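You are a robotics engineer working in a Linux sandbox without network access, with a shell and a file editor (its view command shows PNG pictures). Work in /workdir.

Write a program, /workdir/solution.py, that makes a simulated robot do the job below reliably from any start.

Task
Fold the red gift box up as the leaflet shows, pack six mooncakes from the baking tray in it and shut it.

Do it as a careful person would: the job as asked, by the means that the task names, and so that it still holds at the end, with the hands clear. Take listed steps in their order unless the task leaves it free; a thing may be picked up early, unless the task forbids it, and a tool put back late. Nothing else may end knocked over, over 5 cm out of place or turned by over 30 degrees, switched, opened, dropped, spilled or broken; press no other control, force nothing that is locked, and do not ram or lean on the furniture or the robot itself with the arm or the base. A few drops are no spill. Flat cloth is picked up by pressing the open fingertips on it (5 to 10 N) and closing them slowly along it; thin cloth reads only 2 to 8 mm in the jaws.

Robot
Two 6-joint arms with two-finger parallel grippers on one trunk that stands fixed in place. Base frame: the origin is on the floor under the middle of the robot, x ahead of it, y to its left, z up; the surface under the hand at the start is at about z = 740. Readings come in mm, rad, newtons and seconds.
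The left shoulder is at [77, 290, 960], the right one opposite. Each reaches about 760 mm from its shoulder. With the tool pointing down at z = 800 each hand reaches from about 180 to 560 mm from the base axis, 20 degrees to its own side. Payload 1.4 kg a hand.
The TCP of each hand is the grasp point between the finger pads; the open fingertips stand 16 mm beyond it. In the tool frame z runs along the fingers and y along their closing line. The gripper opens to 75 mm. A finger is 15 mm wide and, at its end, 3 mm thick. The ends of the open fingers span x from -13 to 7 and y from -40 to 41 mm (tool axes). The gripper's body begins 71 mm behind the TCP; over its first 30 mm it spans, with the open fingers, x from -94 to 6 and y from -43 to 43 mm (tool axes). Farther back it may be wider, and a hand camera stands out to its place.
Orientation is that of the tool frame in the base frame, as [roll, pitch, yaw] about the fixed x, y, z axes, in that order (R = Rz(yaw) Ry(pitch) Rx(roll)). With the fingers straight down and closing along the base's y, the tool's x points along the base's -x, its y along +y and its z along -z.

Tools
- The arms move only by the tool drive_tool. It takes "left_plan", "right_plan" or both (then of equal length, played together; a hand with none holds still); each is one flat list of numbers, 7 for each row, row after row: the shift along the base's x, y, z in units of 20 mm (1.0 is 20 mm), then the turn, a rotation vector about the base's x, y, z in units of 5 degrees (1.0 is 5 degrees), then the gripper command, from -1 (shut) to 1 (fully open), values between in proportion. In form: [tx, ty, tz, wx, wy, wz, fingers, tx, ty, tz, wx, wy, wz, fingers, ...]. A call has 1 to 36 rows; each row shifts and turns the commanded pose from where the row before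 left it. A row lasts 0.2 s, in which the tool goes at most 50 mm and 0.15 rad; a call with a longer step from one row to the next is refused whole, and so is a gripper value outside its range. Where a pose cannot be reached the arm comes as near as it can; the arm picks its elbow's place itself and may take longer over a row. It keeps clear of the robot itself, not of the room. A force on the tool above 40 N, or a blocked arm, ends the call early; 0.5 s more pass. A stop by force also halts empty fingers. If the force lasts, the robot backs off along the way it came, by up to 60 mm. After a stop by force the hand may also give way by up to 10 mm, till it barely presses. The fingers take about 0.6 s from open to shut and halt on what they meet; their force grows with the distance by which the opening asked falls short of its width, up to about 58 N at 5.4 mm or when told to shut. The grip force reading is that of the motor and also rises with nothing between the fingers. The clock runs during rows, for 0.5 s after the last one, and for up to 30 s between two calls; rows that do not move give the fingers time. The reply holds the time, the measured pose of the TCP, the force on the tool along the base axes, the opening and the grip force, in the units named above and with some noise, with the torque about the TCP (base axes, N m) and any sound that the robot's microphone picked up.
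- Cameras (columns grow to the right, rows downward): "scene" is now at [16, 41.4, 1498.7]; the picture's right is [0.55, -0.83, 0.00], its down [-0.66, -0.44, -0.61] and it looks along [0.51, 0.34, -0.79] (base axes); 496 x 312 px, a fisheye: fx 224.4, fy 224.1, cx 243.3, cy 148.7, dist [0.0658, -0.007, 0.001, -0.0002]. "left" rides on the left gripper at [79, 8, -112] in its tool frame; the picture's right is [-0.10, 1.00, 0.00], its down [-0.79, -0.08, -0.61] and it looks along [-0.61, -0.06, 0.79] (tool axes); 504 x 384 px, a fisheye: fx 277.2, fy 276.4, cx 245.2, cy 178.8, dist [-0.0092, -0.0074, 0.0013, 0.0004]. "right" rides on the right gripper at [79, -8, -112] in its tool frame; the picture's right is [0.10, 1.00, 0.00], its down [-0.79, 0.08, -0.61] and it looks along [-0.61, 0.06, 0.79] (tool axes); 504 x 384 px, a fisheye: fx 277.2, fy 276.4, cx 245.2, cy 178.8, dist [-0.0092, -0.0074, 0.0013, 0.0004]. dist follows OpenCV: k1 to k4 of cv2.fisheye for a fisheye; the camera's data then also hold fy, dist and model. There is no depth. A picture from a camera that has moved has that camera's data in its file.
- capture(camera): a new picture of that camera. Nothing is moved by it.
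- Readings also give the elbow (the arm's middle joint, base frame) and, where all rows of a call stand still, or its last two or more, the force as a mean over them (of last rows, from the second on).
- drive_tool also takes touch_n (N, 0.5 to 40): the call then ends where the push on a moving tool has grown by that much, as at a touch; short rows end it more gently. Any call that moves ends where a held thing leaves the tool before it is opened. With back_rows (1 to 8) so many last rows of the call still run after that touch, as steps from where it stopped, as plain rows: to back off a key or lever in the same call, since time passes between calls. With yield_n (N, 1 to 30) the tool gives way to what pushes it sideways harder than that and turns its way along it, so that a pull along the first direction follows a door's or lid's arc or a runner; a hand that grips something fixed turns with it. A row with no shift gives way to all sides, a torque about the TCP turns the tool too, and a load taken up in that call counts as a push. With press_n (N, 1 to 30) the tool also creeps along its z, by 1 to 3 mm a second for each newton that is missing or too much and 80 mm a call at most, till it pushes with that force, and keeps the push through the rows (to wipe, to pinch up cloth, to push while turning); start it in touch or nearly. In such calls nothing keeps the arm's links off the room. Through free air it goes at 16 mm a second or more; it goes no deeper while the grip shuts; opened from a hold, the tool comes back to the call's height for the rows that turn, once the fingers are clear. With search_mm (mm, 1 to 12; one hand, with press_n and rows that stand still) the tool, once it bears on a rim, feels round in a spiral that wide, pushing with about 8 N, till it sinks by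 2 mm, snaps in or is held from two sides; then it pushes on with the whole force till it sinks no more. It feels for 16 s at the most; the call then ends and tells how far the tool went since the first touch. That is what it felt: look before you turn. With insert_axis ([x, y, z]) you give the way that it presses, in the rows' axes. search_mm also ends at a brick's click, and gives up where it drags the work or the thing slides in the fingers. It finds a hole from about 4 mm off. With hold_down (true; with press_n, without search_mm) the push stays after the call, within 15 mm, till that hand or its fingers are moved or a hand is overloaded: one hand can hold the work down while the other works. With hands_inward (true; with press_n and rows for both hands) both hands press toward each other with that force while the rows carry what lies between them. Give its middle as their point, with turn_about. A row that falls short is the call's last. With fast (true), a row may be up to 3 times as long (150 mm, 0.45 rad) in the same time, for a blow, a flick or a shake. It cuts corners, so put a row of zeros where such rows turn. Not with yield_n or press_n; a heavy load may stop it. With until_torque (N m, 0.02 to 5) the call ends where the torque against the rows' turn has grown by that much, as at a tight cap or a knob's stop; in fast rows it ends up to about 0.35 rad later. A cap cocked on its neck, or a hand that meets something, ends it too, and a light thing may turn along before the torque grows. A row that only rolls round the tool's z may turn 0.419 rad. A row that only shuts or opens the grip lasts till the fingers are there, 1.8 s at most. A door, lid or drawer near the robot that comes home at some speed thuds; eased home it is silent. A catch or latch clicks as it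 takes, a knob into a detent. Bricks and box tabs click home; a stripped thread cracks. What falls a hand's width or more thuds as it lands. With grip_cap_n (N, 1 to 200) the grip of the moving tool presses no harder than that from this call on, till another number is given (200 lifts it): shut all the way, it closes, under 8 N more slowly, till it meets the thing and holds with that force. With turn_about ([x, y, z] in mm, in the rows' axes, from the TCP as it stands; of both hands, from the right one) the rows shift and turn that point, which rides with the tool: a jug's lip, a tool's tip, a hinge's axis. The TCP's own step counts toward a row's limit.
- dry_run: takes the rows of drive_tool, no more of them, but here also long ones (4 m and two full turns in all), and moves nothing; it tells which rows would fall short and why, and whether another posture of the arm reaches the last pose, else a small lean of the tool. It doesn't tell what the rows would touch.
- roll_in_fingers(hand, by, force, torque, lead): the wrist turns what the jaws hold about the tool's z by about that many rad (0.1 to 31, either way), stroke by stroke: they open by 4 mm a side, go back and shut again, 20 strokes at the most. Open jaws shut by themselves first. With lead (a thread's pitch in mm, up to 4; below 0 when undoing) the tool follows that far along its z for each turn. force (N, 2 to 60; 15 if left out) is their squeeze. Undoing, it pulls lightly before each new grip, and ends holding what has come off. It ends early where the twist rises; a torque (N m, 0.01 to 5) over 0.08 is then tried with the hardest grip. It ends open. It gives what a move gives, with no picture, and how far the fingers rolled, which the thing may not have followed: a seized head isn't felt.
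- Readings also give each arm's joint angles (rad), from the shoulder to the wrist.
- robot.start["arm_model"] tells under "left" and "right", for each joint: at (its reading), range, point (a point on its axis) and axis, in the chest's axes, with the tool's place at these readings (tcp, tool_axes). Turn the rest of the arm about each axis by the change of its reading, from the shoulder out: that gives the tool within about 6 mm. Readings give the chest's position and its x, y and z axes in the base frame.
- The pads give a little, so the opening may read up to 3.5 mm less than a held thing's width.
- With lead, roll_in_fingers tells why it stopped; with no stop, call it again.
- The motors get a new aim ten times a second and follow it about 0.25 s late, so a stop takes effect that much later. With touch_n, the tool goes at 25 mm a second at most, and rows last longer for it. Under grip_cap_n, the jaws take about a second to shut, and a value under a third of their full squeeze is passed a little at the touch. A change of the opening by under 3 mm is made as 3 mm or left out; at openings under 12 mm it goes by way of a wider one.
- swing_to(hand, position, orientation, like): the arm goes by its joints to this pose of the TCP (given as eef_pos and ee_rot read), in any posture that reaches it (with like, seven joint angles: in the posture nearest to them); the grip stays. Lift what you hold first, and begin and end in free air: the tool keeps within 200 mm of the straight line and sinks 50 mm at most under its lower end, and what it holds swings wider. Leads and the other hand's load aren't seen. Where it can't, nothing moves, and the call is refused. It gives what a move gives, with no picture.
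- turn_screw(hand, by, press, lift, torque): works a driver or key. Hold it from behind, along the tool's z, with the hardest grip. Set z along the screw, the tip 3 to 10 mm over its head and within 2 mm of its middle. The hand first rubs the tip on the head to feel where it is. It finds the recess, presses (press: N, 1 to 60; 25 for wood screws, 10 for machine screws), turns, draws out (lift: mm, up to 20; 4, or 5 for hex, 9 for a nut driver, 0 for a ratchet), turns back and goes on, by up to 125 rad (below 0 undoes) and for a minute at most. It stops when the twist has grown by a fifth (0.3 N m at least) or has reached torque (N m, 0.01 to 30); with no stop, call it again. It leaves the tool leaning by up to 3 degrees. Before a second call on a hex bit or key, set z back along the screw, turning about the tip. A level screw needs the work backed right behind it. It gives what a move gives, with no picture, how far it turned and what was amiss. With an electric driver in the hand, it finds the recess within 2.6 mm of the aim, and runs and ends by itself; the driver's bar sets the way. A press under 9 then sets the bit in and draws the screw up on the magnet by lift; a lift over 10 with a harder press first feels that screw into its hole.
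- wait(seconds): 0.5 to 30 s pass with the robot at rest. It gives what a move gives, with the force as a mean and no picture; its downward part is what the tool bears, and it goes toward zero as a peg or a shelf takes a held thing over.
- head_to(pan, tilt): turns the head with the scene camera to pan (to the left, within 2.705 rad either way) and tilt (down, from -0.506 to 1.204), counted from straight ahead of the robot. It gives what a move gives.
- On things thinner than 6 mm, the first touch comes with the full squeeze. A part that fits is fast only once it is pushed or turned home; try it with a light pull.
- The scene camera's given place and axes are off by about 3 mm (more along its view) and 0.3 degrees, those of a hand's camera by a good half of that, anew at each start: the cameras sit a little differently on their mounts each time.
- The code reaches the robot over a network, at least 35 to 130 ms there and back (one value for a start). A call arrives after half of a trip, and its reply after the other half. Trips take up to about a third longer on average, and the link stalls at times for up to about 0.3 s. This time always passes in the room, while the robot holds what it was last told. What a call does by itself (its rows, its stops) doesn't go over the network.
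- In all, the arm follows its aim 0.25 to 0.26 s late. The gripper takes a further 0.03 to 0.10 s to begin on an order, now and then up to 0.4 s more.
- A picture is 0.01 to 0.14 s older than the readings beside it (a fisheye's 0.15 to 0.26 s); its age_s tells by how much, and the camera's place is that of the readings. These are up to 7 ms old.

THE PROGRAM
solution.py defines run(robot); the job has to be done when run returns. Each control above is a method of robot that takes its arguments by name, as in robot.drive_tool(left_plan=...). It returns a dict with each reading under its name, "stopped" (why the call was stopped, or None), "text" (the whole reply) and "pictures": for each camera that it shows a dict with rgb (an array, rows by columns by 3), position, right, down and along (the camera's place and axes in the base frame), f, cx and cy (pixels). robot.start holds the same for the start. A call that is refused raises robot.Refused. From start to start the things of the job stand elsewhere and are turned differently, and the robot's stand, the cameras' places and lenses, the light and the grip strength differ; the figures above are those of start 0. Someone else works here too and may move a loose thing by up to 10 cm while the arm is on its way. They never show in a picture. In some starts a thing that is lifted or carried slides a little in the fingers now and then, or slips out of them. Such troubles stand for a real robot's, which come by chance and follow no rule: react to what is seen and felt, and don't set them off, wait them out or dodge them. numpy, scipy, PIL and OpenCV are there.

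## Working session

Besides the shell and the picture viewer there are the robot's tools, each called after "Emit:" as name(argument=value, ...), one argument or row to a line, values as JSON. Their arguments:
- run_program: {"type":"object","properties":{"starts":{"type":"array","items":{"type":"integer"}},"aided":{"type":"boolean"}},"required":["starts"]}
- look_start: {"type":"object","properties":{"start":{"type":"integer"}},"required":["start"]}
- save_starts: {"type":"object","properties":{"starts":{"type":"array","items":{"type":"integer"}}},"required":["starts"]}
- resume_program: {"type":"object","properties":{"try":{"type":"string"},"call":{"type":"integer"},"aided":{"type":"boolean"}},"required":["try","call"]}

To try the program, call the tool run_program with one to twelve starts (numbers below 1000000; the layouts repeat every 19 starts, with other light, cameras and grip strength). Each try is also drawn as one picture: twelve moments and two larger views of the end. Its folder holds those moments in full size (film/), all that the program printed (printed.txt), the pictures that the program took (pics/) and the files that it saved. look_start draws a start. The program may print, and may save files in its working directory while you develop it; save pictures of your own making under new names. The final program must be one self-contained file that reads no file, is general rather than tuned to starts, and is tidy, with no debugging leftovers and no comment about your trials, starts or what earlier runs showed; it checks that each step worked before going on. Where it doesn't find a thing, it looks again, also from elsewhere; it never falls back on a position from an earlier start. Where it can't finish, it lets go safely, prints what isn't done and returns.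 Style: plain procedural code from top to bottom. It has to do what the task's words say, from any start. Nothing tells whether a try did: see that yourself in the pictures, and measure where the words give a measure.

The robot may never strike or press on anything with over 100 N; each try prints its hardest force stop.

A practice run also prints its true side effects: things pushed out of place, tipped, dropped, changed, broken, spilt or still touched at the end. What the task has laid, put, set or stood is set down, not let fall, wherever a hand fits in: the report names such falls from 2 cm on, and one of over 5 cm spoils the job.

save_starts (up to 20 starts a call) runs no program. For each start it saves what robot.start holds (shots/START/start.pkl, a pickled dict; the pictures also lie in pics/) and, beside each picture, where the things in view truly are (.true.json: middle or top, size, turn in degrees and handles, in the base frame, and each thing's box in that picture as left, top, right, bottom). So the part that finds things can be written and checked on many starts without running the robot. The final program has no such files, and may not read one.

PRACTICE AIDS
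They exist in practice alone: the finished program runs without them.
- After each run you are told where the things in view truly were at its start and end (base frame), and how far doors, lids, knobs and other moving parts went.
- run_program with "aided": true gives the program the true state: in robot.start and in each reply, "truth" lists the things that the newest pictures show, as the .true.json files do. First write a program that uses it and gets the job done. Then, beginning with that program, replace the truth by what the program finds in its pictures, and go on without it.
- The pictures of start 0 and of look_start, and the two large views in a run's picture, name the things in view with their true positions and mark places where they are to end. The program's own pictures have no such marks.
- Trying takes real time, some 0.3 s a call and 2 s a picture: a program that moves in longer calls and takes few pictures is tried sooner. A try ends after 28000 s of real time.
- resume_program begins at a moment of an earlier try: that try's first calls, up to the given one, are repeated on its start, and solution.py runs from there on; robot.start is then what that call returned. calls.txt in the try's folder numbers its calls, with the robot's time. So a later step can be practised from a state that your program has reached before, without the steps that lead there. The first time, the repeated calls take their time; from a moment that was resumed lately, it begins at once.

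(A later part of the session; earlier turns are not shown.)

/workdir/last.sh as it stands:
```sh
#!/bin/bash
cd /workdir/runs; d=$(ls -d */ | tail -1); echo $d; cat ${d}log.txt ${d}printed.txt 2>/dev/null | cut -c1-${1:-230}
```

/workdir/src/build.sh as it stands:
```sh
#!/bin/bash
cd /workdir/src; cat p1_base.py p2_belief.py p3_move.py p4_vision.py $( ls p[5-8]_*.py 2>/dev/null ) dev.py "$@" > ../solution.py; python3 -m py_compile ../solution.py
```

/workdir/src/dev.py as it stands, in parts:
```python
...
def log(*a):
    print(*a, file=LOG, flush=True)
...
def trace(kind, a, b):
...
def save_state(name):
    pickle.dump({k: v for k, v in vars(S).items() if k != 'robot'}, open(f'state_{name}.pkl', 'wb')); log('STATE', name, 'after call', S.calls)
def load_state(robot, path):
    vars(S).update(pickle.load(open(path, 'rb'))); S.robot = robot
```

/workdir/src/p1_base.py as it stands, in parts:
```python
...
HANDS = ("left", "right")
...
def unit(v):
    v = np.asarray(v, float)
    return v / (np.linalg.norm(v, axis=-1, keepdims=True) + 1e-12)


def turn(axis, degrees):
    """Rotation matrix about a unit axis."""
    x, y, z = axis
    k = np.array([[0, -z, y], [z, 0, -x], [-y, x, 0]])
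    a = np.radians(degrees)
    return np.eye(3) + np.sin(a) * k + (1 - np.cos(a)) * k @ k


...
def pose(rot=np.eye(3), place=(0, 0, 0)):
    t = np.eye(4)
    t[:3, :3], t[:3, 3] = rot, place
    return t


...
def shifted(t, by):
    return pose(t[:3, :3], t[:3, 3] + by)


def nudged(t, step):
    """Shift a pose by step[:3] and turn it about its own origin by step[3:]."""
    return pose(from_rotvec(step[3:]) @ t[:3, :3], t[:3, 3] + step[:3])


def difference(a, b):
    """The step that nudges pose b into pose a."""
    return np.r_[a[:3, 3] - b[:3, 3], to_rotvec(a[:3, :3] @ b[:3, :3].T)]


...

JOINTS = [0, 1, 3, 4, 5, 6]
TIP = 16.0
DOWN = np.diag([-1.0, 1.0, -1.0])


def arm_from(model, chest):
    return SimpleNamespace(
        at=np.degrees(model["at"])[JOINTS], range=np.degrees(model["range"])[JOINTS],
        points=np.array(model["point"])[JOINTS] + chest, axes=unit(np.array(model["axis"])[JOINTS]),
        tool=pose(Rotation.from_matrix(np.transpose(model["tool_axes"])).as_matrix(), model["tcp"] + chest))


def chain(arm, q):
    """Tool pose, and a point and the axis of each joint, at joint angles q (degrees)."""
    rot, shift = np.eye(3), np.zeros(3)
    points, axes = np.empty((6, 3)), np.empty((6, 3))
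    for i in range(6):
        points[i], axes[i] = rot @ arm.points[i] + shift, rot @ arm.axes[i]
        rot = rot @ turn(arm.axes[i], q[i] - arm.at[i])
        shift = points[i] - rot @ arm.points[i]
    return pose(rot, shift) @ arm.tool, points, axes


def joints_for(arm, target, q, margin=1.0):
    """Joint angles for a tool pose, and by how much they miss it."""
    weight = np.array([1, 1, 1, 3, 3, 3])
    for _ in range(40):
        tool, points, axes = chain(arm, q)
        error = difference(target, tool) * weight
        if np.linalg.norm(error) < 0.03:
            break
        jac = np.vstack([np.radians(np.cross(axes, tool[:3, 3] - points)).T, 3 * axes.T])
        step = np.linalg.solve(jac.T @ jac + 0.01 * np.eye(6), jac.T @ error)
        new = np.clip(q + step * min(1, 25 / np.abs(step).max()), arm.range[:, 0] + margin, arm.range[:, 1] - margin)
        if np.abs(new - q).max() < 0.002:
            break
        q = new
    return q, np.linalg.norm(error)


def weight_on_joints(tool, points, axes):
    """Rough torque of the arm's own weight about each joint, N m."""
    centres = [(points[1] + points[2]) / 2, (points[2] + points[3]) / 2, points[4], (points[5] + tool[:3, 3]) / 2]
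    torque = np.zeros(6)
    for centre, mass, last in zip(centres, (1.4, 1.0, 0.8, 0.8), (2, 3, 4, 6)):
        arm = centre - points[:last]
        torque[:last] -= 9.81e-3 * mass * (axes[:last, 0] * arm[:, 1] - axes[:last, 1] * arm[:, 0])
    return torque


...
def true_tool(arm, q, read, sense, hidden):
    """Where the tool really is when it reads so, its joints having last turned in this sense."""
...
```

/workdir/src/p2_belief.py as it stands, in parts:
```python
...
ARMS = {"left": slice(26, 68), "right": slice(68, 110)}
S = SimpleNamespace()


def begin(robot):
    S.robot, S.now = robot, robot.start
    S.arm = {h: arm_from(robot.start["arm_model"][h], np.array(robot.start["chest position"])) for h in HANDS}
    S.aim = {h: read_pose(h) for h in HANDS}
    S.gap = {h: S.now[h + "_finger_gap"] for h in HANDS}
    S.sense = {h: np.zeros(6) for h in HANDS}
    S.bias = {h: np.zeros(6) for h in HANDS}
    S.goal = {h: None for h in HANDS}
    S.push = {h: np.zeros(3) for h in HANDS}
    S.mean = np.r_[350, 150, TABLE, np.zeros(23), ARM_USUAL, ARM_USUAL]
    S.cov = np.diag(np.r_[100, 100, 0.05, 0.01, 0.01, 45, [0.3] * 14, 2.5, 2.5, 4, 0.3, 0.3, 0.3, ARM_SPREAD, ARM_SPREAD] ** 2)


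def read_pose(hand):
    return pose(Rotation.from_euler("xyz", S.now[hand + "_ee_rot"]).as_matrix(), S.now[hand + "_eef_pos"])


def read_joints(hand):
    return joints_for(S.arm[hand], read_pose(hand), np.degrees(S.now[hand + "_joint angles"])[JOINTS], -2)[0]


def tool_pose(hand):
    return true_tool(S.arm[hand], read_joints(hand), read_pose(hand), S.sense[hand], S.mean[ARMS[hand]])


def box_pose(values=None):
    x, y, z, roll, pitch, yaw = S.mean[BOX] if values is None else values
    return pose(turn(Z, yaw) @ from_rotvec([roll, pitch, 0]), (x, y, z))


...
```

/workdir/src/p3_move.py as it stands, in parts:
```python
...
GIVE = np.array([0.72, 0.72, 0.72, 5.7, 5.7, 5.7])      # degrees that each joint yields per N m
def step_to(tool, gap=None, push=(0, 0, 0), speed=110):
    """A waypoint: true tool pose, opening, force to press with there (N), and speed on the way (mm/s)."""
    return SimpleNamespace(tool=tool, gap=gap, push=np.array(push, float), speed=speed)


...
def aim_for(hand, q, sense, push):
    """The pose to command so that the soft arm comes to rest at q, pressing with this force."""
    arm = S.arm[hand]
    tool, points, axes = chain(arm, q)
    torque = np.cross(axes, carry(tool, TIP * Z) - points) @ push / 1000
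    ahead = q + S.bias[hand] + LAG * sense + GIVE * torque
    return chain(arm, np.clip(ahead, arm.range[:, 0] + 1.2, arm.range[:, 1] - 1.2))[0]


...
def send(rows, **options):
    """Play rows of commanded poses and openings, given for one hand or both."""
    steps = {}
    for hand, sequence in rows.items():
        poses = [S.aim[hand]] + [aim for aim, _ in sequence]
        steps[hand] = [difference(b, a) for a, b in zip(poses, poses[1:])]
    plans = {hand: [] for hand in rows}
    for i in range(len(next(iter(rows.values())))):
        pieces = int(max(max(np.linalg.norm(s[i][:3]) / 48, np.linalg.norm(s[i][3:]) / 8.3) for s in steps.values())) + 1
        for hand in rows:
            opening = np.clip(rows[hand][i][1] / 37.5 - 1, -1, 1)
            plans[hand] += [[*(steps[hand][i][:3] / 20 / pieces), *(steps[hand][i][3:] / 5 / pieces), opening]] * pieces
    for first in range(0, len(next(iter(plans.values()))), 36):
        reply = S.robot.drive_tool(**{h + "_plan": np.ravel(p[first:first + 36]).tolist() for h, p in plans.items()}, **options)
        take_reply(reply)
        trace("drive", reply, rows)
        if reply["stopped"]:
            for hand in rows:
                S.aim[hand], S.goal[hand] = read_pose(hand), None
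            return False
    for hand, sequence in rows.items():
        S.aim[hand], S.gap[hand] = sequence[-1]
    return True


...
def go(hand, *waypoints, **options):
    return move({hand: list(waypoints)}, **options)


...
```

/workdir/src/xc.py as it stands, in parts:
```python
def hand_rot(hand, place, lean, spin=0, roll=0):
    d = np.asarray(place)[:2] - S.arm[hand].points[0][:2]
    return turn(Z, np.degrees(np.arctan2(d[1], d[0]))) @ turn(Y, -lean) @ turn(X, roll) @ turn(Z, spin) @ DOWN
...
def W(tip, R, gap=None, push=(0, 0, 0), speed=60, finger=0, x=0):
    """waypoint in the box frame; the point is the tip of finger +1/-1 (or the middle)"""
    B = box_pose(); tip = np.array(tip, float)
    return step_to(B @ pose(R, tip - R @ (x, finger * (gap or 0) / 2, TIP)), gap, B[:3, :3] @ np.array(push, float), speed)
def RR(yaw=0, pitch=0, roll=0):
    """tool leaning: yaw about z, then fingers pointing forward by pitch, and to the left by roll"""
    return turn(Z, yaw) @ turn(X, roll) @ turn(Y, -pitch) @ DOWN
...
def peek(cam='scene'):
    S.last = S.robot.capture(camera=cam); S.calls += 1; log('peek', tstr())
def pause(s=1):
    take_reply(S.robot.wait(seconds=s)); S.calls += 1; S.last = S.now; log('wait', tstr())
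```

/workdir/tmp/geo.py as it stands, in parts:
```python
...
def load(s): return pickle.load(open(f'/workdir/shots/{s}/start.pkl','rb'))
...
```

Emit:
resume_program(
  try="008_start3",
  call=18,
  aided=true,
)

```text
start 3: the program ran to its end; ended at 333 s after 26 calls; force stops 0; side effects: giftbox is still touched; picture: runs/018_start3/film.png
truly, at the start (base frame, mm): red gift box middle [357.0, 171.0, 741.0], turned -82.0 degrees; mooncake middle [305.0, -79.0, 756.0], turned 96.0 degrees; red gift box inside top [359.0, 171.0, 743.0], turned -82.0 degrees; mooncake middle [394.0, -149.0, 756.0], turned 147.0 degrees; mooncake middle [464.0, -61.0, 756.0], turned 164.0 degrees; mooncake middle [473.0, -140.0, 756.0], turned -179.0 degrees; mooncake middle [385.0, -70.0, 756.0], turned 130.0 degrees; mooncake middle [314.0, -158.0, 756.0], turned 113.0 degrees; red gift box front wall middle [257.0, 156.0, 741.0], turned to -0.0 degrees (shut 90.0, open 0.0); red gift box wall top middle [229.0, 152.0, 741.0], turned to -0.0 degrees (shut 90.0, open 0.0); red gift box inner wall middle [202.0, 148.0, 741.0], turned to -0.0 degrees (shut 90.0, open 0.0); red gift box right front ear middle [274.0, 31.0, 741.0], turned to -0.0 degrees (shut 90.0, open 0.0); red gift box right side middle [375.0, 46.0, 741.0], turned to 0.0 degrees (shut 90.0, open 0.0); red gift box back wall middle [457.0, 186.0, 741.0], turned to -0.0 degrees (shut 90.0, open 0.0); red gift box left front ear middle [237.0, 281.0, 741.0], turned to -0.0 degrees (shut 90.0, open 0.0); red gift box left side middle [339.0, 296.0, 741.0], turned to 0.0 degrees (shut 90.0, open 0.0)
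truly, at the end (base frame, mm): red gift box middle [357.0, 172.0, 741.0], turned -82.0 degrees; mooncake middle [305.0, -79.0, 756.0], turned 96.0 degrees; red gift box inside top [359.0, 172.0, 743.0], turned -82.0 degrees; mooncake middle [394.0, -149.0, 756.0], turned 147.0 degrees; mooncake middle [464.0, -61.0, 756.0], turned 164.0 degrees; mooncake middle [473.0, -140.0, 756.0], turned -179.0 degrees; mooncake middle [385.0, -70.0, 756.0], turned 130.0 degrees; mooncake middle [314.0, -158.0, 756.0], turned 113.0 degrees; red gift box right side middle [373.0, 65.0, 765.0], turned to 73.6 degrees (shut 90.0, open 0.0); red gift box left side middle [338.0, 297.0, 741.0], turned to 0.0 degrees (shut 90.0, open 0.0); red gift box right back ear middle [472.0, 79.0, 765.0], turned to 0.0 degrees (shut 90.0, open 0.0); baking tray middle [389.0, -109.0, 746.0], turned -84.0 degrees; red gift box left back ear middle [438.0, 311.0, 741.0], turned to 0.0 degrees (shut 90.0, open 0.0); red gift box right front ear middle [272.0, 49.0, 765.0], turned to 0.0 degrees (shut 90.0, open 0.0); red gift box back wall middle [457.0, 187.0, 741.0], turned to 0.0 degrees (shut 90.0, open 0.0); red gift box left front ear middle [237.0, 281.0, 742.0], turned to -0.0 degrees (shut 90.0, open 0.0)
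truly, parts that move: red gift box front wall turns from 90 (shut) to 0 (open) degrees: -0 at the start, -0 to -0 on the way, 0 at the end; red gift box wall top turns from 90 (shut) to 0 (open) degrees: -0 at the start, -0 to -0 on the way, -0 at the end; red gift box inner wall turns from 90 (shut) to 0 (open) degrees: -0 at the start, -0 to -0 on the way, -0 at the end; red gift box right front ear turns from 90 (shut) to 0 (open) degrees: -0 at the start, -0 to -0 on the way, 0 at the end; red gift box right side turns from 90 (shut) to 0 (open) degrees: 0 at the start, 0 to 129.6 on the way, 73.6 at the end; red gift box back wall turns from 90 (shut) to 0 (open) degrees: -0 at the start, -0 to -0 on the way, 0 at the end; red gift box left front ear turns from 90 (shut) to 0 (open) degrees: -0 at the start, -0 to -0 on the way, -0 at the end; red gift box left side turns from 90 (shut) to 0 (open) degrees: 0 at the start, 0 to 0 on the way, 0 at the end
```

```bash
/workdir/last.sh | sed 's/gap.*|//; s/box=[^]]*\]//' | tail -20
```

```text
#25 t=59 r tip [  2.4 -80.7  27.5] e [ 2.4  1.7 -1.2] F [-2.6 -6.2  3.4]   rs=130 
#26 t=60 r tip [  -1.2 -131.1   12.9] e [-1.2  2.   1.1] F [-1.4  0.8  1.7]   rs=64 
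#27 t=63 r tip [  2.1 -86.1  27.1] e [ 2.1 -3.7 -1.6] F [-1.9 -4.9  4. ]   rs=123 
wait  rs=124
#29 t=75 r tip [  -1.  -132.1   10.7] e [-1.   1.  -1.1] F [1.2 0.2 1.2]   rs=71 
#30 t=78 r tip [  1.8 -87.4  25.6] e [ 1.8 -5.  -3.1] F [-0.8 -3.2  2.2]   rs=122 
wait  rs=125
#32 t=110 r tip [  -1.4 -131.4   11.7] e [-1.4  1.7 -0.1] F [0.3 1.6 2.1]   rs=72 
#33 t=112 r tip [  1.6 -86.7  27. ] e [ 1.6 -4.3 -1.7] F [-1.1 -4.5  2.5]   rs=122 
wait  rs=125
wait  rs=126
#36 t=175 r tip [  -2.6 -131.5   11.7] e [-2.6  1.6 -0.1] F [-1.4 -0.5  2.4]   rs=74 
#37 t=177 r tip [  1.2 -89.2  25.7] e [ 1.2 -6.8 -3. ] F [-1.6 -5.6  2.1]   rs=119 
wait  rs=122
wait  rs=124
wait  rs=125
wait  rs=126
#42 t=301 r tip [  -1.3 -132.    12. ] e [-1.3  1.1  0.2] F [-2.2  0.7  2.3]   rs=74 
#43 t=303 r tip [  -0.6 -159.7   18.6] e [-0.6  0.3 -1.4] F [ 3.   1.1 -1.6]   rs=74 
wait  rs=74
```

```bash
cd /workdir/src; cat p1_base.py > /tmp/a.py; cat >> /tmp/a.py <<'E'
import pickle
np.set_printoptions(precision=3, suppress=True, linewidth=200)
for k in (0,7):
  s=pickle.load(open(f'/workdir/shots/{k}/start.pkl','rb'))
  for h in HANDS[:2-(k>0)]:
    arm=arm_from(s['arm_model'][h],np.array(s['chest position']))
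    t,p,a=chain(arm,np.zeros(6))
    print(h,arm.at,arm.range.T); print(np.c_[p,a]); print(t[:3])
print([k for k in s])
E
python3 /tmp/a.py
```

```text
left [30.14 14.21 94.72 70.84 90.75 29.97] [[-148.  -88.    2.  -88.    2. -118.]
 [ 173.  118.  175.   88.  178.  118.]]
[[  60.3    299.9    919.2      0.       0.      -1.   ]
 [  80.332  299.852  960.1     -0.       1.       0.   ]
 [  80.282  299.864 1224.064   -0.       1.       0.   ]
 [  20.249  299.918 1469.078   -0.       1.       0.   ]
 [ -19.246  299.894 1543.137   -1.      -0.       0.   ]
 [  20.265  264.645 1543.169   -0.       1.       0.   ]]
[[   1.       0.       0.      64.267]
 [   0.      -0.      -1.     133.568]
 [  -0.       1.      -0.    1543.104]]
right [17.52 15.35 93.07 70.86 89.34 17.37] [[-148.  -88.    2.  -88.    2. -118.]
 [ 173.  118.  175.   88.  178.  118.]]
[[  60.3   -300.1    919.2      0.       0.       1.   ]
 [  80.32  -300.128  960.1     -0.       1.       0.   ]
 [  80.294 -300.06  1224.111   -0.       1.      -0.   ]
 [  20.315 -300.05  1469.079   -0.       1.      -0.   ]
 [ -19.211 -300.137 1543.082    1.       0.      -0.   ]
 [  20.299 -264.823 1542.999   -0.       1.       0.   ]]
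[[   1.       0.      -0.      64.306]
 [   0.       0.       1.    -133.778]
 [   0.      -1.       0.    1543.01 ]]
left [18.16 16.25 91.83 71.05 89.3  18.05] [[-148.  -88.    2.  -88.    2. -118.]
 [ 173.  118.  175.   88.  178.  118.]]
[[  60.1    299.9    919.2      0.       0.      -1.   ]
 [  80.117  299.836  960.1      0.       1.       0.   ]
 [  80.1    299.862 1224.144    0.       1.      -0.   ]
 [  20.099  299.864 1469.151    0.       1.      -0.   ]
 [ -19.387  299.925 1543.159   -1.      -0.      -0.   ]
 [  20.151  264.622 1543.116   -0.       1.       0.   ]]
[[   1.      -0.       0.      64.158]
 [   0.      -0.      -1.     133.67 ]
 [   0.       1.      -0.    1543.078]]
['stopped', 'text', 'time', 'left_eef_pos', 'left_ee_rot', 'left_contact_force', 'left_wrist_torque', 'left_finger_gap', 'left_grip_force', 'left_joint angles', 'left_elbow', 'right_eef_pos', 'right_ee_rot', 'right_contact_force', 'right_wrist_torque', 'right_finger_gap', 'right_grip_force', 'right_joint angles', 'right_elbow', 'chest position', 'chest axes', 'head pan, tilt', 'pictures', 'arm_model']
```

```bash
cd /workdir/src; cat >> xc.py <<'E'
def frame(u, v, yaw): return pose(turn(Z, yaw), (u, v, 0))
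def LR(roll=0, pitch=0, flip=0): return turn(X, roll) @ turn(Y, pitch) @ turn(Z, flip) @ DOWN
def LW(F, p, R, gap, finger, push=(0, 0, 0), speed=70, cmd=None):
    """p: pad tip of the finger on the local +y (finger=1) or -y side"""
    B = box_pose() @ F; s = finger * np.sign(R[1, 1])
    return step_to(B @ pose(R, np.array(p, float) - R @ (0, s * gap / 2, TIP)), gap if cmd is None else cmd, B[:3, :3] @ np.array(push, float), speed)
def D(a): return np.array([0, -np.cos(np.radians(a)), np.sin(np.radians(a))])
def N(a): return D(a + 90)
def hold(h, u, v, R, f=22):
    go(h, W((u, v, 110), R, 0, speed=160), W((u, v, 8), R, 0, speed=100), W((u, v, 3), R, 0, (0, 0, -f)))
def release(h):
    t = tool_pose(h)
    go(h, step_to(S.goal[h].tool), step_to(shifted(t, 110 * Z)))
def park(h):
    p = (280, 400, 950) if h == 'left' else (300, -250, 950)
    go(h, step_to(pose(hand_rot(h, p, 0), p), speed=200))
def lift(h, F, L, R, top, f=6):
    o = 1.5 * Z; g = 45
    go(h, LW(F, (0, -L - 11, 90), R, g, -1, speed=160), LW(F, (0, -L - 11, 6), R, g, -1, speed=100), LW(F, (0, -L - 11, 0), R, g, -1, (0, 0, -3)),
       LW(F, (0, -L, 0), R, g, -1, (0, 2, -4), 25), LW(F, (0, -L, 0), R, g, -1, (0, f, -4), 40))
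    go(h, *[LW(F, o + L * D(a) - 1.5 * N(a), R, g, -1, -f * D(a) + (a > 0) * (1 + a / 30) * N(a) * 50 / L) for a in np.linspace(0, top, 5)])
def side(h, F, R):
    lift(h, F, 49.7, R, 60); o = 1.5 * Z; g = 45
    go(h, LW(F, o + 58 * D(55), R, g, -1), LW(F, o + 60 * D(30), R, g, -1), LW(F, (0, -58, 4), R, g, -1), LW(F, (0, -45, 4), R, g, -1))
    path = [LW(F, o + 49.7 * D(a) + 19 * R[:, 2], R, g, -1, -3 * D(a) * (a < 55) + (a - 20) / 25 * N(a)) for a in (28, 45, 60, 75)]
    path += [LW(F, o + 32 * D(a) - 3 * N(a), R, g, -1, a / 22 * N(a)) for a in (95, 115, 130, 145)]
    go(h, *path)
    go(h, LW(F, o + 32 * D(145) - 3 * N(145), R, g, -1, 11 * N(145)))
    pause(12)
    go(h, *[LW(F, o + 32 * D(a) - 3 * N(a), R, g, -1) for a in (120, 95, 70)], LW(F, (0, -22, 90), R, g, -1))
def ear(h, F, R, sx):
    """local x along the side's crease, the hinge at the origin, the ear pointing to sx"""
    def B(a, r, g=60, push=0, **k):
        d = np.array([sx * np.cos(np.radians(a)), np.sin(np.radians(a)), 0]); n = np.array([-sx * d[1], sx * d[0], 0])
        return LW(F, r * d - 8 * n + 25 * Z, R, g, 1, push * n, **k)
    go(h, LW(F, (sx * 38, -22, 100), R, 40, 1, speed=160), LW(F, (sx * 38, -22, 25), R, 40, 1))
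    go(h, *[B(a, 38, push=a / 80) for a in (10, 40, 70, 100, 130)])
    go(h, LW(F, (-sx * 32, 14, 22), R, 16, 1))
    go(h, LW(F, (-sx * 32, 30, 22), R, 45, 1), LW(F, (-sx * 20, 50, 22), R, 70, 1))
    go(h, LW(F, (-sx * 20, 50, 100), R, 70, 1))
def mark(name): save_state(name)
E
cat > x4.py <<'E'
def run(robot):
    load_state(robot, '/workdir/runs/008_start3/state_cal.pkl')
    hold('left', 0, 60, RR(-20, 0, -20))
    side('right', frame(0, -101.5, 0), LR(10, -10))
    release('left'); park('left')
    hold('right', 0, -40, RR(30, 25, 0))
    side('left', frame(0, 101.5, 180), LR(10, 0, 180))
    mark('sides')
    ear('left', frame(-73.3, 101.5, 180), LR(0, 0, 180), 1)
    ear('left', frame(73.3, 101.5, 180), LR(0, 0, 180), -1)
    park('left'); release('right'); park('right'); peek()
    mark('ears1')
E
./build.sh xc.py x4.py; sed -i "s#cut -c1-\${1:-230}#sed 's/ gap \\\\([0-9.]*\\\\) \\\\([0-9.]*\\\\)/ g\\\\1,\\\\2/; s/box=\\\\[\\\\([^]]*\\\\)\\\\]/\\\\1/; s/  */ /g' | cut -c1-\${1:-230}#" ../last.sh; cat ../last.sh
```

```text
#!/bin/bash
cd /workdir/runs; d=$(ls -d */ | tail -1); echo $d; cat ${d}log.txt ${d}printed.txt 2>/dev/null | sed 's/ gap \([0-9.]*\) \([0-9.]*\)/ g\1,\2/; s/box=\[\([^]]*\)\]/\1/; s/  */ /g' | cut -c1-${1:-230}
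```

Emit:
resume_program(
  try="008_start3",
  call=18,
  aided=true,
)

```text
start 3: the program ran to its end; ended at 128 s after 32 calls; force stops 0; side effects: none; picture: runs/019_start3/film.png
truly, at the start (base frame, mm): red gift box middle [357.0, 171.0, 741.0], turned -82.0 degrees; mooncake middle [305.0, -79.0, 756.0], turned 96.0 degrees; red gift box inside top [359.0, 171.0, 743.0], turned -82.0 degrees; mooncake middle [394.0, -149.0, 756.0], turned 147.0 degrees; mooncake middle [464.0, -61.0, 756.0], turned 164.0 degrees; mooncake middle [473.0, -140.0, 756.0], turned -179.0 degrees; mooncake middle [385.0, -70.0, 756.0], turned 130.0 degrees; mooncake middle [314.0, -158.0, 756.0], turned 113.0 degrees; red gift box front wall middle [257.0, 156.0, 741.0], turned to -0.0 degrees (shut 90.0, open 0.0); red gift box wall top middle [229.0, 152.0, 741.0], turned to -0.0 degrees (shut 90.0, open 0.0); red gift box inner wall middle [202.0, 148.0, 741.0], turned to -0.0 degrees (shut 90.0, open 0.0); red gift box right front ear middle [274.0, 31.0, 741.0], turned to -0.0 degrees (shut 90.0, open 0.0); red gift box right side middle [375.0, 46.0, 741.0], turned to 0.0 degrees (shut 90.0, open 0.0); red gift box back wall middle [457.0, 186.0, 741.0], turned to -0.0 degrees (shut 90.0, open 0.0); red gift box left front ear middle [237.0, 281.0, 741.0], turned to -0.0 degrees (shut 90.0, open 0.0); red gift box left side middle [339.0, 296.0, 741.0], turned to 0.0 degrees (shut 90.0, open 0.0)
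truly, at the end (base frame, mm): red gift box middle [357.0, 171.0, 742.0], turned -82.0 degrees; mooncake middle [305.0, -79.0, 756.0], turned 96.0 degrees; red gift box inside top [359.0, 171.0, 743.0], turned -82.0 degrees; mooncake middle [394.0, -149.0, 756.0], turned 147.0 degrees; mooncake middle [464.0, -61.0, 756.0], turned 164.0 degrees; mooncake middle [473.0, -140.0, 756.0], turned -179.0 degrees; mooncake middle [385.0, -70.0, 756.0], turned 130.0 degrees; mooncake middle [314.0, -158.0, 756.0], turned 113.0 degrees; baking tray middle [389.0, -109.0, 746.0], turned -84.0 degrees; red gift box left side middle [339.0, 296.0, 742.0], turned to 0.1 degrees (shut 90.0, open 0.0); red gift box left front ear middle [237.0, 281.0, 742.0], turned to 0.0 degrees (shut 90.0, open 0.0); red gift box left back ear middle [438.0, 310.0, 742.0], turned to 0.0 degrees (shut 90.0, open 0.0); red gift box right front ear middle [275.0, 31.0, 742.0], turned to 0.0 degrees (shut 90.0, open 0.0); red gift box front wall middle [257.0, 156.0, 742.0], turned to 0.0 degrees (shut 90.0, open 0.0); red gift box wall top middle [230.0, 152.0, 742.0], turned to -0.0 degrees (shut 90.0, open 0.0); red gift box right side middle [376.0, 46.0, 742.0], turned to 0.0 degrees (shut 90.0, open 0.0)
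truly, parts that move: red gift box front wall turns from 90 (shut) to 0 (open) degrees: -0 at the start, -0 to -0 on the way, 0 at the end; red gift box wall top turns from 90 (shut) to 0 (open) degrees: -0 at the start, -0 to -0 on the way, -0 at the end; red gift box inner wall turns from 90 (shut) to 0 (open) degrees: -0 at the start, -0 to -0 on the way, -0 at the end; red gift box right front ear turns from 90 (shut) to 0 (open) degrees: -0 at the start, -0 to -0 on the way, 0 at the end; red gift box right side turns from 90 (shut) to 0 (open) degrees: 0 at the start, 0 to 0 on the way, 0 at the end; red gift box back wall turns from 90 (shut) to 0 (open) degrees: -0 at the start, -0 to 0.1 on the way, 0 at the end; red gift box left front ear turns from 90 (shut) to 0 (open) degrees: -0 at the start, -0 to -0 on the way, 0 at the end; red gift box left side turns from 90 (shut) to 0 (open) degrees: 0 at the start, 0 to 0.1 on the way, 0.1 at the end
```

```bash
/workdir/last.sh
```

```text
019_start3/
#19 t=43 l tip [ 0.3 63.3 1. ] e [ 0.3 3.3 -2. ] F [-2.5 0.3 25.2] g0.0,38.9 | 357 171 741 8 0 
#20 t=47 r tip [ -2. -125.2 4.3] e [-2. 3.9 0.4] F [-2.6 -7.4 5.1] g45.5,2.5 | 357 171 741 8 0 
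#21 t=48 r tip [ -0.2 -79.4 43.5] e [-0.2 26.1 -4.2] F [-2.2 -1.7 0.4] g45.1,0.1 | 357 171 741 8 0 
#22 t=50 r tip [ -1. -126.8 7.5] e [-1. -2.5 -0.4] F [-3. -3. 0.5] g45.1,0.1 | 357 171 741 8 0 
#23 t=53 r tip [ -7.6 -42.6 15.7] e [ -7.6 12.3 -10.5] F [-1.4 -1.2 0.4] g45.1,0.0 | 357 171 741 8 0 
#24 t=54 r tip [ -8.2 -37.9 15.9] e [ -8.2 16.9 -10.3] F [-3.3 -5.3 1.2] g45.1,0.1 | 357 171 741 8 0 
wait 357 171 741 8 0
#26 t=69 r tip [ -2.8 -99.5 89.2] e [-2.8 1.8 -4.7] F [-1.8 -1.3 -1.4] g45.1,0.0 | 357 171 741 8 0 
#27 t=71 l tip [ -0.8 63.5 109.7] e [-0.7 1.1 -1.2] F [-1.2 -0. -1.4] g0.0,38.9 | 357 171 742 8 0 
#28 t=72 l tip [-41.4 236.5 191.6] e [ 2.3 -0.9 -2.4] F [ 2.3 1.1 -0.5] g0.0,39.0 | 357 171 742 8 0 
#29 t=76 r tip [-11. -48.6 -3.9] e [-11. -8.6 -6.9] F [-1.6 1.8 23.5] g0.0,38.6 | 357 171 741 8 0 
#30 t=80 l tip [ -1.3 137.8 3.7] e [-1.3 8.8 -0.2] F [0.3 8. 8.7] g45.9,3.4 | 357 171 741 8 0 
#31 t=82 l tip [-0.5 86.9 44.9] e [ -0.5 -18.6 -2.8] F [-0.6 0.4 -2.8] g45.1,0.1 | 357 170 741 8 0 
#32 t=84 l tip [ -2.3 124.8 8.3] e [-2.3 0.4 0.4] F [0. 0.1 0.3] g45.1,0.1 | 357 170 741 8 0 
#33 t=86 l tip [ 3.5 43.2 22.8] e [ 3.5 -11.6 -3.4] F [-1.9 0.2 0.9] g45.1,0.1 | 357 170 741 8 0 
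#34 t=87 l tip [ 5.2 39.1 23.6] e [ 5.2 -15.7 -2.6] F [1.2 0.2 0. ] g45.1,0.1 | 357 170 741 8 0 
wait 357 170 741 8 0
#36 t=102 l tip [-0.7 99.6 93.1] e [-0.7 -1.8 -0.8] F [ 0.2 0.3 -1.6] g45.1,0.1 | 357 170 741 8 0 
STATE sides after call 36
#37 t=104 l tip [-111.6 144.8 77.9] e [-0.3 1.3 52.9] F [-0.1 0.3 2.1] g39.2,0.0 | 357 170 741 8 0 ["left hand out of reach, approached as far as the arm can: row 6 (row 6: the arm would meet the robot's body; short by 5.0 mm and 
#38 t=107 l tip [-45.8 99.4 78.1] e [ 9.2 2.2 53.1] F [-4.2 0.4 0.7] g59.6,0.1 | 357 170 741 8 0 
#39 t=108 l tip [-41.2 96.6 76.1] e [ 0.1 1.1 54.1] F [-2.7 0.9 -0.2] g16.3,0.1 | 357 170 741 8 0 
#40 t=110 l tip [-51.7 85. 76.3] e [ 1.6 -1.5 54.3] F [ 2. -0.1 -0.2] g70.3,0.1 | 357 170 741 8 0 
#41 t=111 l tip [-51.4 87.2 153. ] e [ 1.9 0.7 53. ] F [ 0.4 -0.1 -1.8] g70.3,0.0 | 357 170 741 8 0 
#42 t=114 l tip [111.6 143.8 79.8] e [ 0.3 0.3 54.8] F [ 1.4 -0.5 0.2] g40.3,0.0 | 357 170 741 8 0 
#43 t=117 l tip [ 43.6 101. 78.8] e [-11.4 3.8 53.8] F [ 3.3 -0.9 0.1] g59.6,0.1 | 357 170 741 8 0 
#44 t=118 l tip [42.3 96.1 75.5] e [ 1. 0.6 53.5] F [ 4.7 0. -1.3] g15.5,0.0 | 357 170 741 8 0 
#45 t=120 l tip [54.1 87.2 74.9] e [ 0.8 0.7 52.9] F [-3.8 1.8 -0. ] g69.6,0.1 | 357 170 741 8 0 
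#46 t=122 l tip [ 54. 85.6 152.5] e [ 0.7 -0.9 52.5] F [-1.7 0.1 -1.9] g69.6,0.0 | 357 170 741 8 0 
#47 t=123 l tip [-42.2 237.3 247.9] e [ 1.5 -0.1 53.9] F [-0.5 -0.7 -2.4] g69.6,0.0 | 357 170 741 8 0 
#48 t=126 r tip [-10.5 -50. 103. ] e [ 0.5 -1.3 -3.1] F [ 2. 0.8 -1.6] g0.0,38.0 | 357 171 742 8 0 
#49 t=128 r tip [-117.1 -409.1 194.4] e [-0.5 -0.2 0.4] F [ 2.8 1.6 -0.3] g0.0,38.7 | 357 171 742 8 0 
peek 357 171 742 8 0
STATE ears1 after call 50
```

```bash
cd /workdir/src; python3 - <<'E'
s=open('p2_belief.py').read()
s=s.replace('''def tool_pose(hand):
    return true_tool(S.arm[hand], read_joints(hand), read_pose(hand), S.sense[hand], S.mean[ARMS[hand]])
''','''def tool_pose(hand):
    """The true pose of the tool.  Under load the links flex by a share of what the joints give."""
    arm, q = S.arm[hand], read_joints(hand)
    strain = joints_for(arm, S.aim[hand], q, -2)[0] - q
    strain -= np.clip(strain, -1, 1)
    flexed = nudged(read_pose(hand), difference(chain(arm, q - FLEX * strain)[0], chain(arm, q)[0]))
    return true_tool(arm, q, flexed, S.sense[hand], S.mean[ARMS[hand]])
''').replace("S = SimpleNamespace()\n","S = SimpleNamespace()\nFLEX = 0.09\n")
open('p2_belief.py','w').write(s)
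s=open('p3_move.py').read()
s=s.replace("LAG * sense + GIVE * torque","LAG * sense + (1 + FLEX) * GIVE * torque")
s=s.replace('''        trace("drive", reply, rows)
''','')
s=s.replace('''            return False
    for hand, sequence in rows.items():
        S.aim[hand], S.gap[hand] = sequence[-1]
''','''            trace("drive", reply, rows)
            return False
        if first + 36 < len(next(iter(plans.values()))): S.calls += 1
    for hand, sequence in rows.items():
        S.aim[hand], S.gap[hand] = sequence[-1]
    trace("drive", reply, rows)
''')
open('p3_move.py','w').write(s)
E
cat > x4.py <<'E'
def run(robot):
    load_state(robot, '/workdir/runs/008_start3/state_cal.pkl')
    hold('left', 0, 70, RR(-20, 0, -25))
    F = frame(0, -101.5, 0); h = 'right'; L = 49.7; o = 1.5 * Z; g = 75
    for roll, pitch, f in [(3, -10, 10), (3, -10, 5), (10, -10, 10), (-2, -10, 5), (3, -30, 10), (3, -30, 5), (3, 0, 5), (20, -10, 10)]:
        R = LR(roll, pitch); z = 6 * abs(np.sin(np.radians(pitch)))
        log('--', roll, pitch, f)
        go(h, LW(F, (0, -L - 9, 25), R, g, -1, speed=160), LW(F, (0, -L - 9, 6), R, g, -1, speed=100), LW(F, (0, -L - 9, z), R, g, -1, (0, 0, -2)),
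           LW(F, (0, -L, z), R, g, -1, (0, 2, -2), 25), LW(F, (0, -L, z), R, g, -1, (0, f, -2), 40))
        go(h, *[LW(F, o + z * Z + L * D(a) - 1.5 * N(a), R, g, -1, -f * D(0) + (a > 0) * 1.5 * Z) for a in (0, 6, 12)])
        go(h, LW(F, (0, -L - 9, 25), R, g, -1))
E
./build.sh xc.py x4.py
```

```text
(no output)
```

Emit:
resume_program(
  try="008_start3",
  call=18,
  aided=true,
)

```text
start 3: the program ran to its end; ended at 80 s after 25 calls; force stops 0; side effects: giftbox is still touched; picture: runs/020_start3/film.png
truly, at the start (base frame, mm): red gift box middle [357.0, 171.0, 741.0], turned -82.0 degrees; mooncake middle [305.0, -79.0, 756.0], turned 96.0 degrees; red gift box inside top [359.0, 171.0, 743.0], turned -82.0 degrees; mooncake middle [394.0, -149.0, 756.0], turned 147.0 degrees; mooncake middle [464.0, -61.0, 756.0], turned 164.0 degrees; mooncake middle [473.0, -140.0, 756.0], turned -179.0 degrees; mooncake middle [385.0, -70.0, 756.0], turned 130.0 degrees; mooncake middle [314.0, -158.0, 756.0], turned 113.0 degrees; red gift box front wall middle [257.0, 156.0, 741.0], turned to -0.0 degrees (shut 90.0, open 0.0); red gift box wall top middle [229.0, 152.0, 741.0], turned to -0.0 degrees (shut 90.0, open 0.0); red gift box inner wall middle [202.0, 148.0, 741.0], turned to -0.0 degrees (shut 90.0, open 0.0); red gift box right front ear middle [274.0, 31.0, 741.0], turned to -0.0 degrees (shut 90.0, open 0.0); red gift box right side middle [375.0, 46.0, 741.0], turned to 0.0 degrees (shut 90.0, open 0.0); red gift box back wall middle [457.0, 186.0, 741.0], turned to -0.0 degrees (shut 90.0, open 0.0); red gift box left front ear middle [237.0, 281.0, 741.0], turned to -0.0 degrees (shut 90.0, open 0.0);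 red gift box left side middle [339.0, 296.0, 741.0], turned to 0.0 degrees (shut 90.0, open 0.0)
truly, at the end (base frame, mm): red gift box middle [357.0, 171.0, 741.0], turned -81.0 degrees; mooncake middle [305.0, -79.0, 756.0], turned 96.0 degrees; red gift box inside top [359.0, 172.0, 743.0], turned -81.0 degrees; mooncake middle [394.0, -149.0, 756.0], turned 147.0 degrees; mooncake middle [464.0, -61.0, 756.0], turned 164.0 degrees; mooncake middle [473.0, -140.0, 756.0], turned -179.0 degrees; mooncake middle [385.0, -70.0, 756.0], turned 130.0 degrees; mooncake middle [314.0, -158.0, 756.0], turned 113.0 degrees; red gift box right side middle [376.0, 47.0, 742.0], turned to 0.9 degrees (shut 90.0, open 0.0); red gift box left side middle [338.0, 296.0, 742.0], turned to 0.0 degrees (shut 90.0, open 0.0); red gift box right front ear middle [275.0, 32.0, 742.0], turned to 0.0 degrees (shut 90.0, open 0.0); red gift box left back ear middle [438.0, 311.0, 742.0], turned to 0.0 degrees (shut 90.0, open 0.0); red gift box right back ear middle [476.0, 62.0, 742.0], turned to 0.0 degrees (shut 90.0, open 0.0); red gift box left front ear middle [237.0, 281.0, 742.0], turned to 0.0 degrees (shut 90.0, open 0.0); red gift box back wall middle [457.0, 187.0, 741.0], turned to 0.0 degrees (shut 90.0, open 0.0); red gift box front wall middle [257.0, 156.0, 742.0], turned to 0.0 degrees (shut 90.0, open 0.0)
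truly, parts that move: red gift box front wall turns from 90 (shut) to 0 (open) degrees: -0 at the start, -0 to -0 on the way, 0 at the end; red gift box wall top turns from 90 (shut) to 0 (open) degrees: -0 at the start, -0 to -0 on the way, -0 at the end; red gift box inner wall turns from 90 (shut) to 0 (open) degrees: -0 at the start, -0 to -0 on the way, -0 at the end; red gift box right front ear turns from 90 (shut) to 0 (open) degrees: -0 at the start, -0 to -0 on the way, 0 at the end; red gift box right side turns from 90 (shut) to 0 (open) degrees: 0 at the start, 0 to 8.7 on the way, 0.9 at the end; red gift box back wall turns from 90 (shut) to 0 (open) degrees: -0 at the start, -0 to -0 on the way, 0 at the end; red gift box left front ear turns from 90 (shut) to 0 (open) degrees: -0 at the start, -0 to -0 on the way, 0 at the end; red gift box left side turns from 90 (shut) to 0 (open) degrees: 0 at the start, 0 to 0 on the way, 0 at the end
```

```bash
/workdir/last.sh | sed 's/tip \[[^]]*\]//; s/357 17. 74. . 0//'
```

```text
020_start3/
#19 t=43 l  e [-0.1 2.4 1. ] F [ 0.8 0.5 26.6] g0.0,39.5 |  
-- 3 -10 10
#20 t=46 r  e [ 0.8 0.6 -0.7] F [ 1.4 -8.2 1.7] g75.1,0.8 |  
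#21 t=48 r  e [ 1.3 -0.6 -6.2] F [ -1.8 -11.1 -3.1] g75.1,0.2 |  rs=6 
#22 t=49 r  e [-4.6 0.8 -2. ] F [-0.1 -0.3 0.5] g75.1,0.0 |  
-- 3 -10 5
#23 t=51 r  e [ 0.5 2.3 -0.7] F [ 0.2 -2.4 1.3] g75.1,0.4 |  
#24 t=52 r  e [ 0.9 1.2 -5.4] F [ 0.2 -3.6 -3. ] g75.1,0.8 |  rs=7 
#25 t=53 r  e [-4.5 -0.7 -2.1] F [ 4.4 3.9 -0.7] g75.1,0.1 |  
-- 10 -10 10
#26 t=55 r  e [-0.7 1.9 -1.1] F [ 1.6 -8.8 1.3] g75.1,0.5 |  
#27 t=56 r  e [-0.4 -0. -6.3] F [-0.8 -9.3 -4. ] g75.1,0.2 |  rs=7 
#28 t=57 r  e [ 0.3 0.6 -2.7] F [ 5. 4.2 -1.8] g75.1,0.0 |  
-- -2 -10 5
#29 t=59 r  e [ 3.9 31.4 7.7] F [ 0.6 -1.2 0.4] g75.1,0.1 |  
#30 t=60 r  e [10.9 35.9 10.2] F [-3. -3. -0.5] g75.1,0.1 |  
#31 t=61 r  e [-3.7 -0.1 -6.5] F [ 3.7 4.5 -1.1] g75.1,0.0 |  
-- 3 -30 10
#32 t=64 r  e [-0.7 -0. -1.2] F [ -3.9 -12.2 2.7] g75.1,0.5 |  
#33 t=65 r  e [ 0.4 -1.4 -6.5] F [ 0.7 -10.1 -3.1] g75.1,0.4 |  rs=6 
#34 t=66 r  e [-4.8 4.1 0.1] F [ 1.3 2.5 -2. ] g75.1,0.1 |  
-- 3 -30 5
#35 t=68 r  e [-1.8 2.5 1. ] F [-1.8 -7.2 0.9] g75.1,0.7 |  rs=0 
#36 t=70 r  e [-0.9 0.4 -6.5] F [-0.3 -4.4 -2.7] g75.1,0.4 |  rs=4 
#37 t=70 r  e [-1.9 -0.5 -2.4] F [ 2.4 3.7 -0.3] g75.1,0.0 |  rs=1 
-- 3 0 5
#38 t=73 r  e [ 3. 3.3 -1.7] F [ -6.4 -10.6 1.1] g75.1,0.5 |  
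#39 t=74 r  e [ 3.5 2.5 -4.7] F [-0.2 -5.1 -3.6] g75.1,0.0 |  rs=9 
#40 t=75 r  e [-2.2 -0.2 -2.5] F [ 4.5 4.3 -1.7] g75.1,0.0 |  
-- 20 -10 10
#41 t=78 r  e [-0.7 1.8 -0.3] F [-1.7 -9.9 1.2] g75.1,0.0 |  
#42 t=79 r  e [ 8.1 54.2 30.7] F [ 1.7 1.4 -2.3] g75.1,0.0 |  rs=1 
#43 t=80 r  e [-4.1 -0.6 -2.2] F [ 3.9 3. -2. ] g75.1,0.2 |  rs=1 
```

```bash
cd /workdir/src; python3 - <<'E'
s=open('p1_base.py').read()
a=s.index('JOINTS = [0'); b=s.index('def weight_on_joints')
s=s[:a]+'''JOINTS = [0, 1, 3, 4, 5, 6]
TIP = 16.0
DOWN = np.diag([-1.0, 1.0, -1.0])
SHOULDER, UPPER_ARM, FOREARM, CRANK, WRIST, HAND, HAND_SIDE = 20.0, 264.0, 245.0, 60.0, 74.0, 166.3, 44.0


def arm_from(hand, model, chest):
    """An arm with all its joints at zero: a point and the axis of each joint, and the tool's pose."""
    s = 1 if hand == "left" else -1
    base = np.array([*model["point"][0][:2], model["point"][1][2]]) + chest
    links = [0 * X, SHOULDER * X, UPPER_ARM * Z, FOREARM * Z - CRANK * X, WRIST * Z, 0 * X]
    points = base + np.cumsum(links, 0)
    return SimpleNamespace(side=s, base=base, range=np.degrees(model["range"])[JOINTS], points=points,
                           axes=np.array([-s * Z, Y, Y, Y, -s * X, Y]),
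                           tool=pose(turn(X, 90 * s), points[5] + (HAND_SIDE, -s * HAND, 0)))


def chain(arm, q):
    """Tool pose, and a point and the axis of each joint, at joint angles q (degrees)."""
    rot, shift = np.eye(3), np.zeros(3)
    points, axes = np.empty((6, 3)), np.empty((6, 3))
    for i in range(6):
        points[i], axes[i] = rot @ arm.points[i] + shift, rot @ arm.axes[i]
        rot = rot @ turn(arm.axes[i], q[i])
        shift = points[i] - rot @ arm.points[i]
    return pose(rot, shift) @ arm.tool, points, axes


def joints_for(arm, tool):
    """Joint angles for a tool pose or an array of them.  They may lie outside the joints' ranges."""
    x, z = tool[..., :3, 0], tool[..., :3, 2]
    wrist = tool[..., :3, 3] - HAND * z - HAND_SIDE * x - arm.base
    out = unit(wrist * (1, 1, 0))
    pitch = np.arctan2((z * out).sum(-1), z[..., 2]) % (2 * np.pi)
    swing = np.arccos(np.clip(-arm.side * (z * np.cross(Z, out)).sum(-1), -1, 1))
    up = np.cos(pitch)[..., None] * out - np.sin(pitch)[..., None] * Z
    roll = np.arctan2(-arm.side * (np.cross(up, x) * z).sum(-1), (up * x).sum(-1))
    ahead, high = (wrist * out).sum(-1) - SHOULDER - WRIST * np.sin(pitch), wrist[..., 2] - WRIST * np.cos(pitch)
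    fore = np.hypot(FOREARM, CRANK)
    c = (ahead ** 2 + high ** 2 - UPPER_ARM ** 2 - fore ** 2) / (2 * UPPER_ARM * fore)
    bend = np.arccos(np.clip(c, -1, 1)) - np.maximum(c - 1, 0)
    shoulder = np.arctan2(ahead, high) - np.arctan2(fore * np.sin(bend), UPPER_ARM + fore * np.cos(bend))
    elbow = bend + np.arctan2(CRANK, FOREARM)
    pan = -arm.side * np.arctan2(out[..., 1], out[..., 0])
    return np.degrees(np.stack([pan, shoulder, elbow, pitch - shoulder - elbow, swing, roll], -1))


def slack(arm, q):
    """By how many degrees the joints stay off their stops, and the elbow off a stretched arm."""
    low = np.maximum(arm.range[:, 0], (-180, -180, 25, -180, 10, -180))
    high = np.minimum(arm.range[:, 1], (180, 180, 180, 180, 170, 180))
    return np.minimum(q - low, high - q).min(-1)


'''+s[b:]
open('p1_base.py','w').write(s)
s=open('p2_belief.py').read()
s=s.replace('arm_from(robot.start','arm_from(h, robot.start')
s=s.replace('return joints_for(S.arm[hand], read_pose(hand), np.degrees(S.now[hand + "_joint angles"])[JOINTS], -2)[0]','return joints_for(S.arm[hand], read_pose(hand))')
s=s.replace('joints_for(arm, S.aim[hand], q, -2)[0] - q','joints_for(arm, S.aim[hand]) - q')
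s=s.replace('''    S.bias = {h: np.zeros(6) for h in HANDS}
''','').replace('''    S.push = {h: np.zeros(3) for h in HANDS}
''','')
open('p2_belief.py','w').write(s)
E
cat p1_base.py > /tmp/a.py; cat >> /tmp/a.py <<'E'
import pickle
np.set_printoptions(precision=2, suppress=True, linewidth=200)
for k in (0,7):
  s=pickle.load(open(f'/workdir/shots/{k}/start.pkl','rb'))
  for h in HANDS:
    arm=arm_from(h,s['arm_model'][h],np.array(s['chest position']))
    t=pose(Rotation.from_euler("xyz", s[h + "_ee_rot"]).as_matrix(), s[h + "_eef_pos"])
    print(joints_for(arm,t)-np.degrees(s[h+'_joint angles'])[JOINTS], s['chest axes'])
    q=np.array([20,30,80,40,60,-100.]); print(joints_for(arm,chain(arm,q)[0]))
E
python3 /tmp/a.py; grep -h -o 'out of reach.*' ../runs/019_start3/log.txt | head -2
```

```text
[ 0.05 -0.12  0.19 -0.11  0.04 -0.1 ] [[1.0, 0.0, 0.0], [0.0, 1.0, 0.0], [0.0, 0.0, 1.0]]
[  20.   30.   80.   40.   60. -100.]
[ 0.13 -0.04  0.1  -0.07  0.09 -0.02] [[1.0, 0.0, 0.0], [0.0, 1.0, 0.0], [0.0, 0.0, 1.0]]
[  20.   30.   80.   40.   60. -100.]
[-0.04  0.03  0.06  0.09  0.   -0.02] [[1.0, 0.0, 0.0], [0.0, 1.0, 0.0], [0.0, 0.0, 1.0]]
[  20.   30.   80.   40.   60. -100.]
[ 0.   -0.1   0.1  -0.15 -0.07  0.03] [[1.0, 0.0, 0.0], [0.0, 1.0, 0.0], [0.0, 0.0, 1.0]]
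[  20.   30.   80.   40.   60. -100.]
out of reach, approached as far as the arm can: row 6 (row 6: the arm would meet the robot's body; short by 5.0 mm and 0.0 rad)"]
```

```bash
cd /workdir/src; cat > x5.py <<'E'
def run(robot):
    begin(robot); rng = np.random.default_rng(1); out = []
    def rows(h, poses):
        p = [S.aim[h]] + poses
        return np.ravel([[*(d[:3] / 20), *(d[3:] / 5), 0 if h == 'right' else 1] for d in (difference(b, a) for a, b in zip(p, p[1:]))]).tolist()
    def rot(h, p):
        a = rng.uniform(0, 360)
        return turn(np.array([np.cos(np.radians(a)), np.sin(np.radians(a)), 0]), rng.uniform(0, 45)) @ hand_rot(h, p, 0, rng.uniform(-100, 100))
    while len(out) < 130:
        both = len(out) >= 70
        if not both:
            z = rng.uniform(756, 900); y = rng.uniform(-20, 450)
            a = np.array([330, y + rng.uniform(-50, 50), z]); b = np.array([90, y, z]); R = rot('left', (200, y))
            P = {'left': [pose(R, a + t * (b - a)) for t in np.linspace(0, 1, 36)]}
        else:
            c = np.array([rng.uniform(330, 400), rng.uniform(40, 140), 756]); d = rng.uniform(30, 150)
            a = c + 230 * np.array([np.cos(np.radians(d)), np.sin(np.radians(d)), 0]) + (0, 0, rng.uniform(0, 60)); b = np.r_[c[:2], a[2]]; R = rot('left', c)
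            P = {'left': [pose(R, a + t * (b - a)) for t in np.linspace(0, 1, 36)], 'right': [pose(rot('right', c), c)] * 36}
        ok = np.all([slack(S.arm[h], joints_for(S.arm[h], np.array(p))) > 3 for h, p in P.items()], 0)
        n = 36 if ok.all() else ok.argmin()
        if n < 24: continue
        P = {h: p[:n] for h, p in P.items()}
        try: r = robot.dry_run(**{h + '_plan': rows(h, p) for h, p in P.items()})
        except robot.Refused as e: r = {'text': 'REFUSED ' + str(e)}
        out.append((P, r['text']))
    pickle.dump((out, S.arm, S.aim), open('/workdir/tmp/dry.pkl', 'wb'))
    for i in (0, 1, 2, 70, 71): log(out[i][1][:500])
E
./build.sh xc.py x5.py
```

```text
(no output)
```

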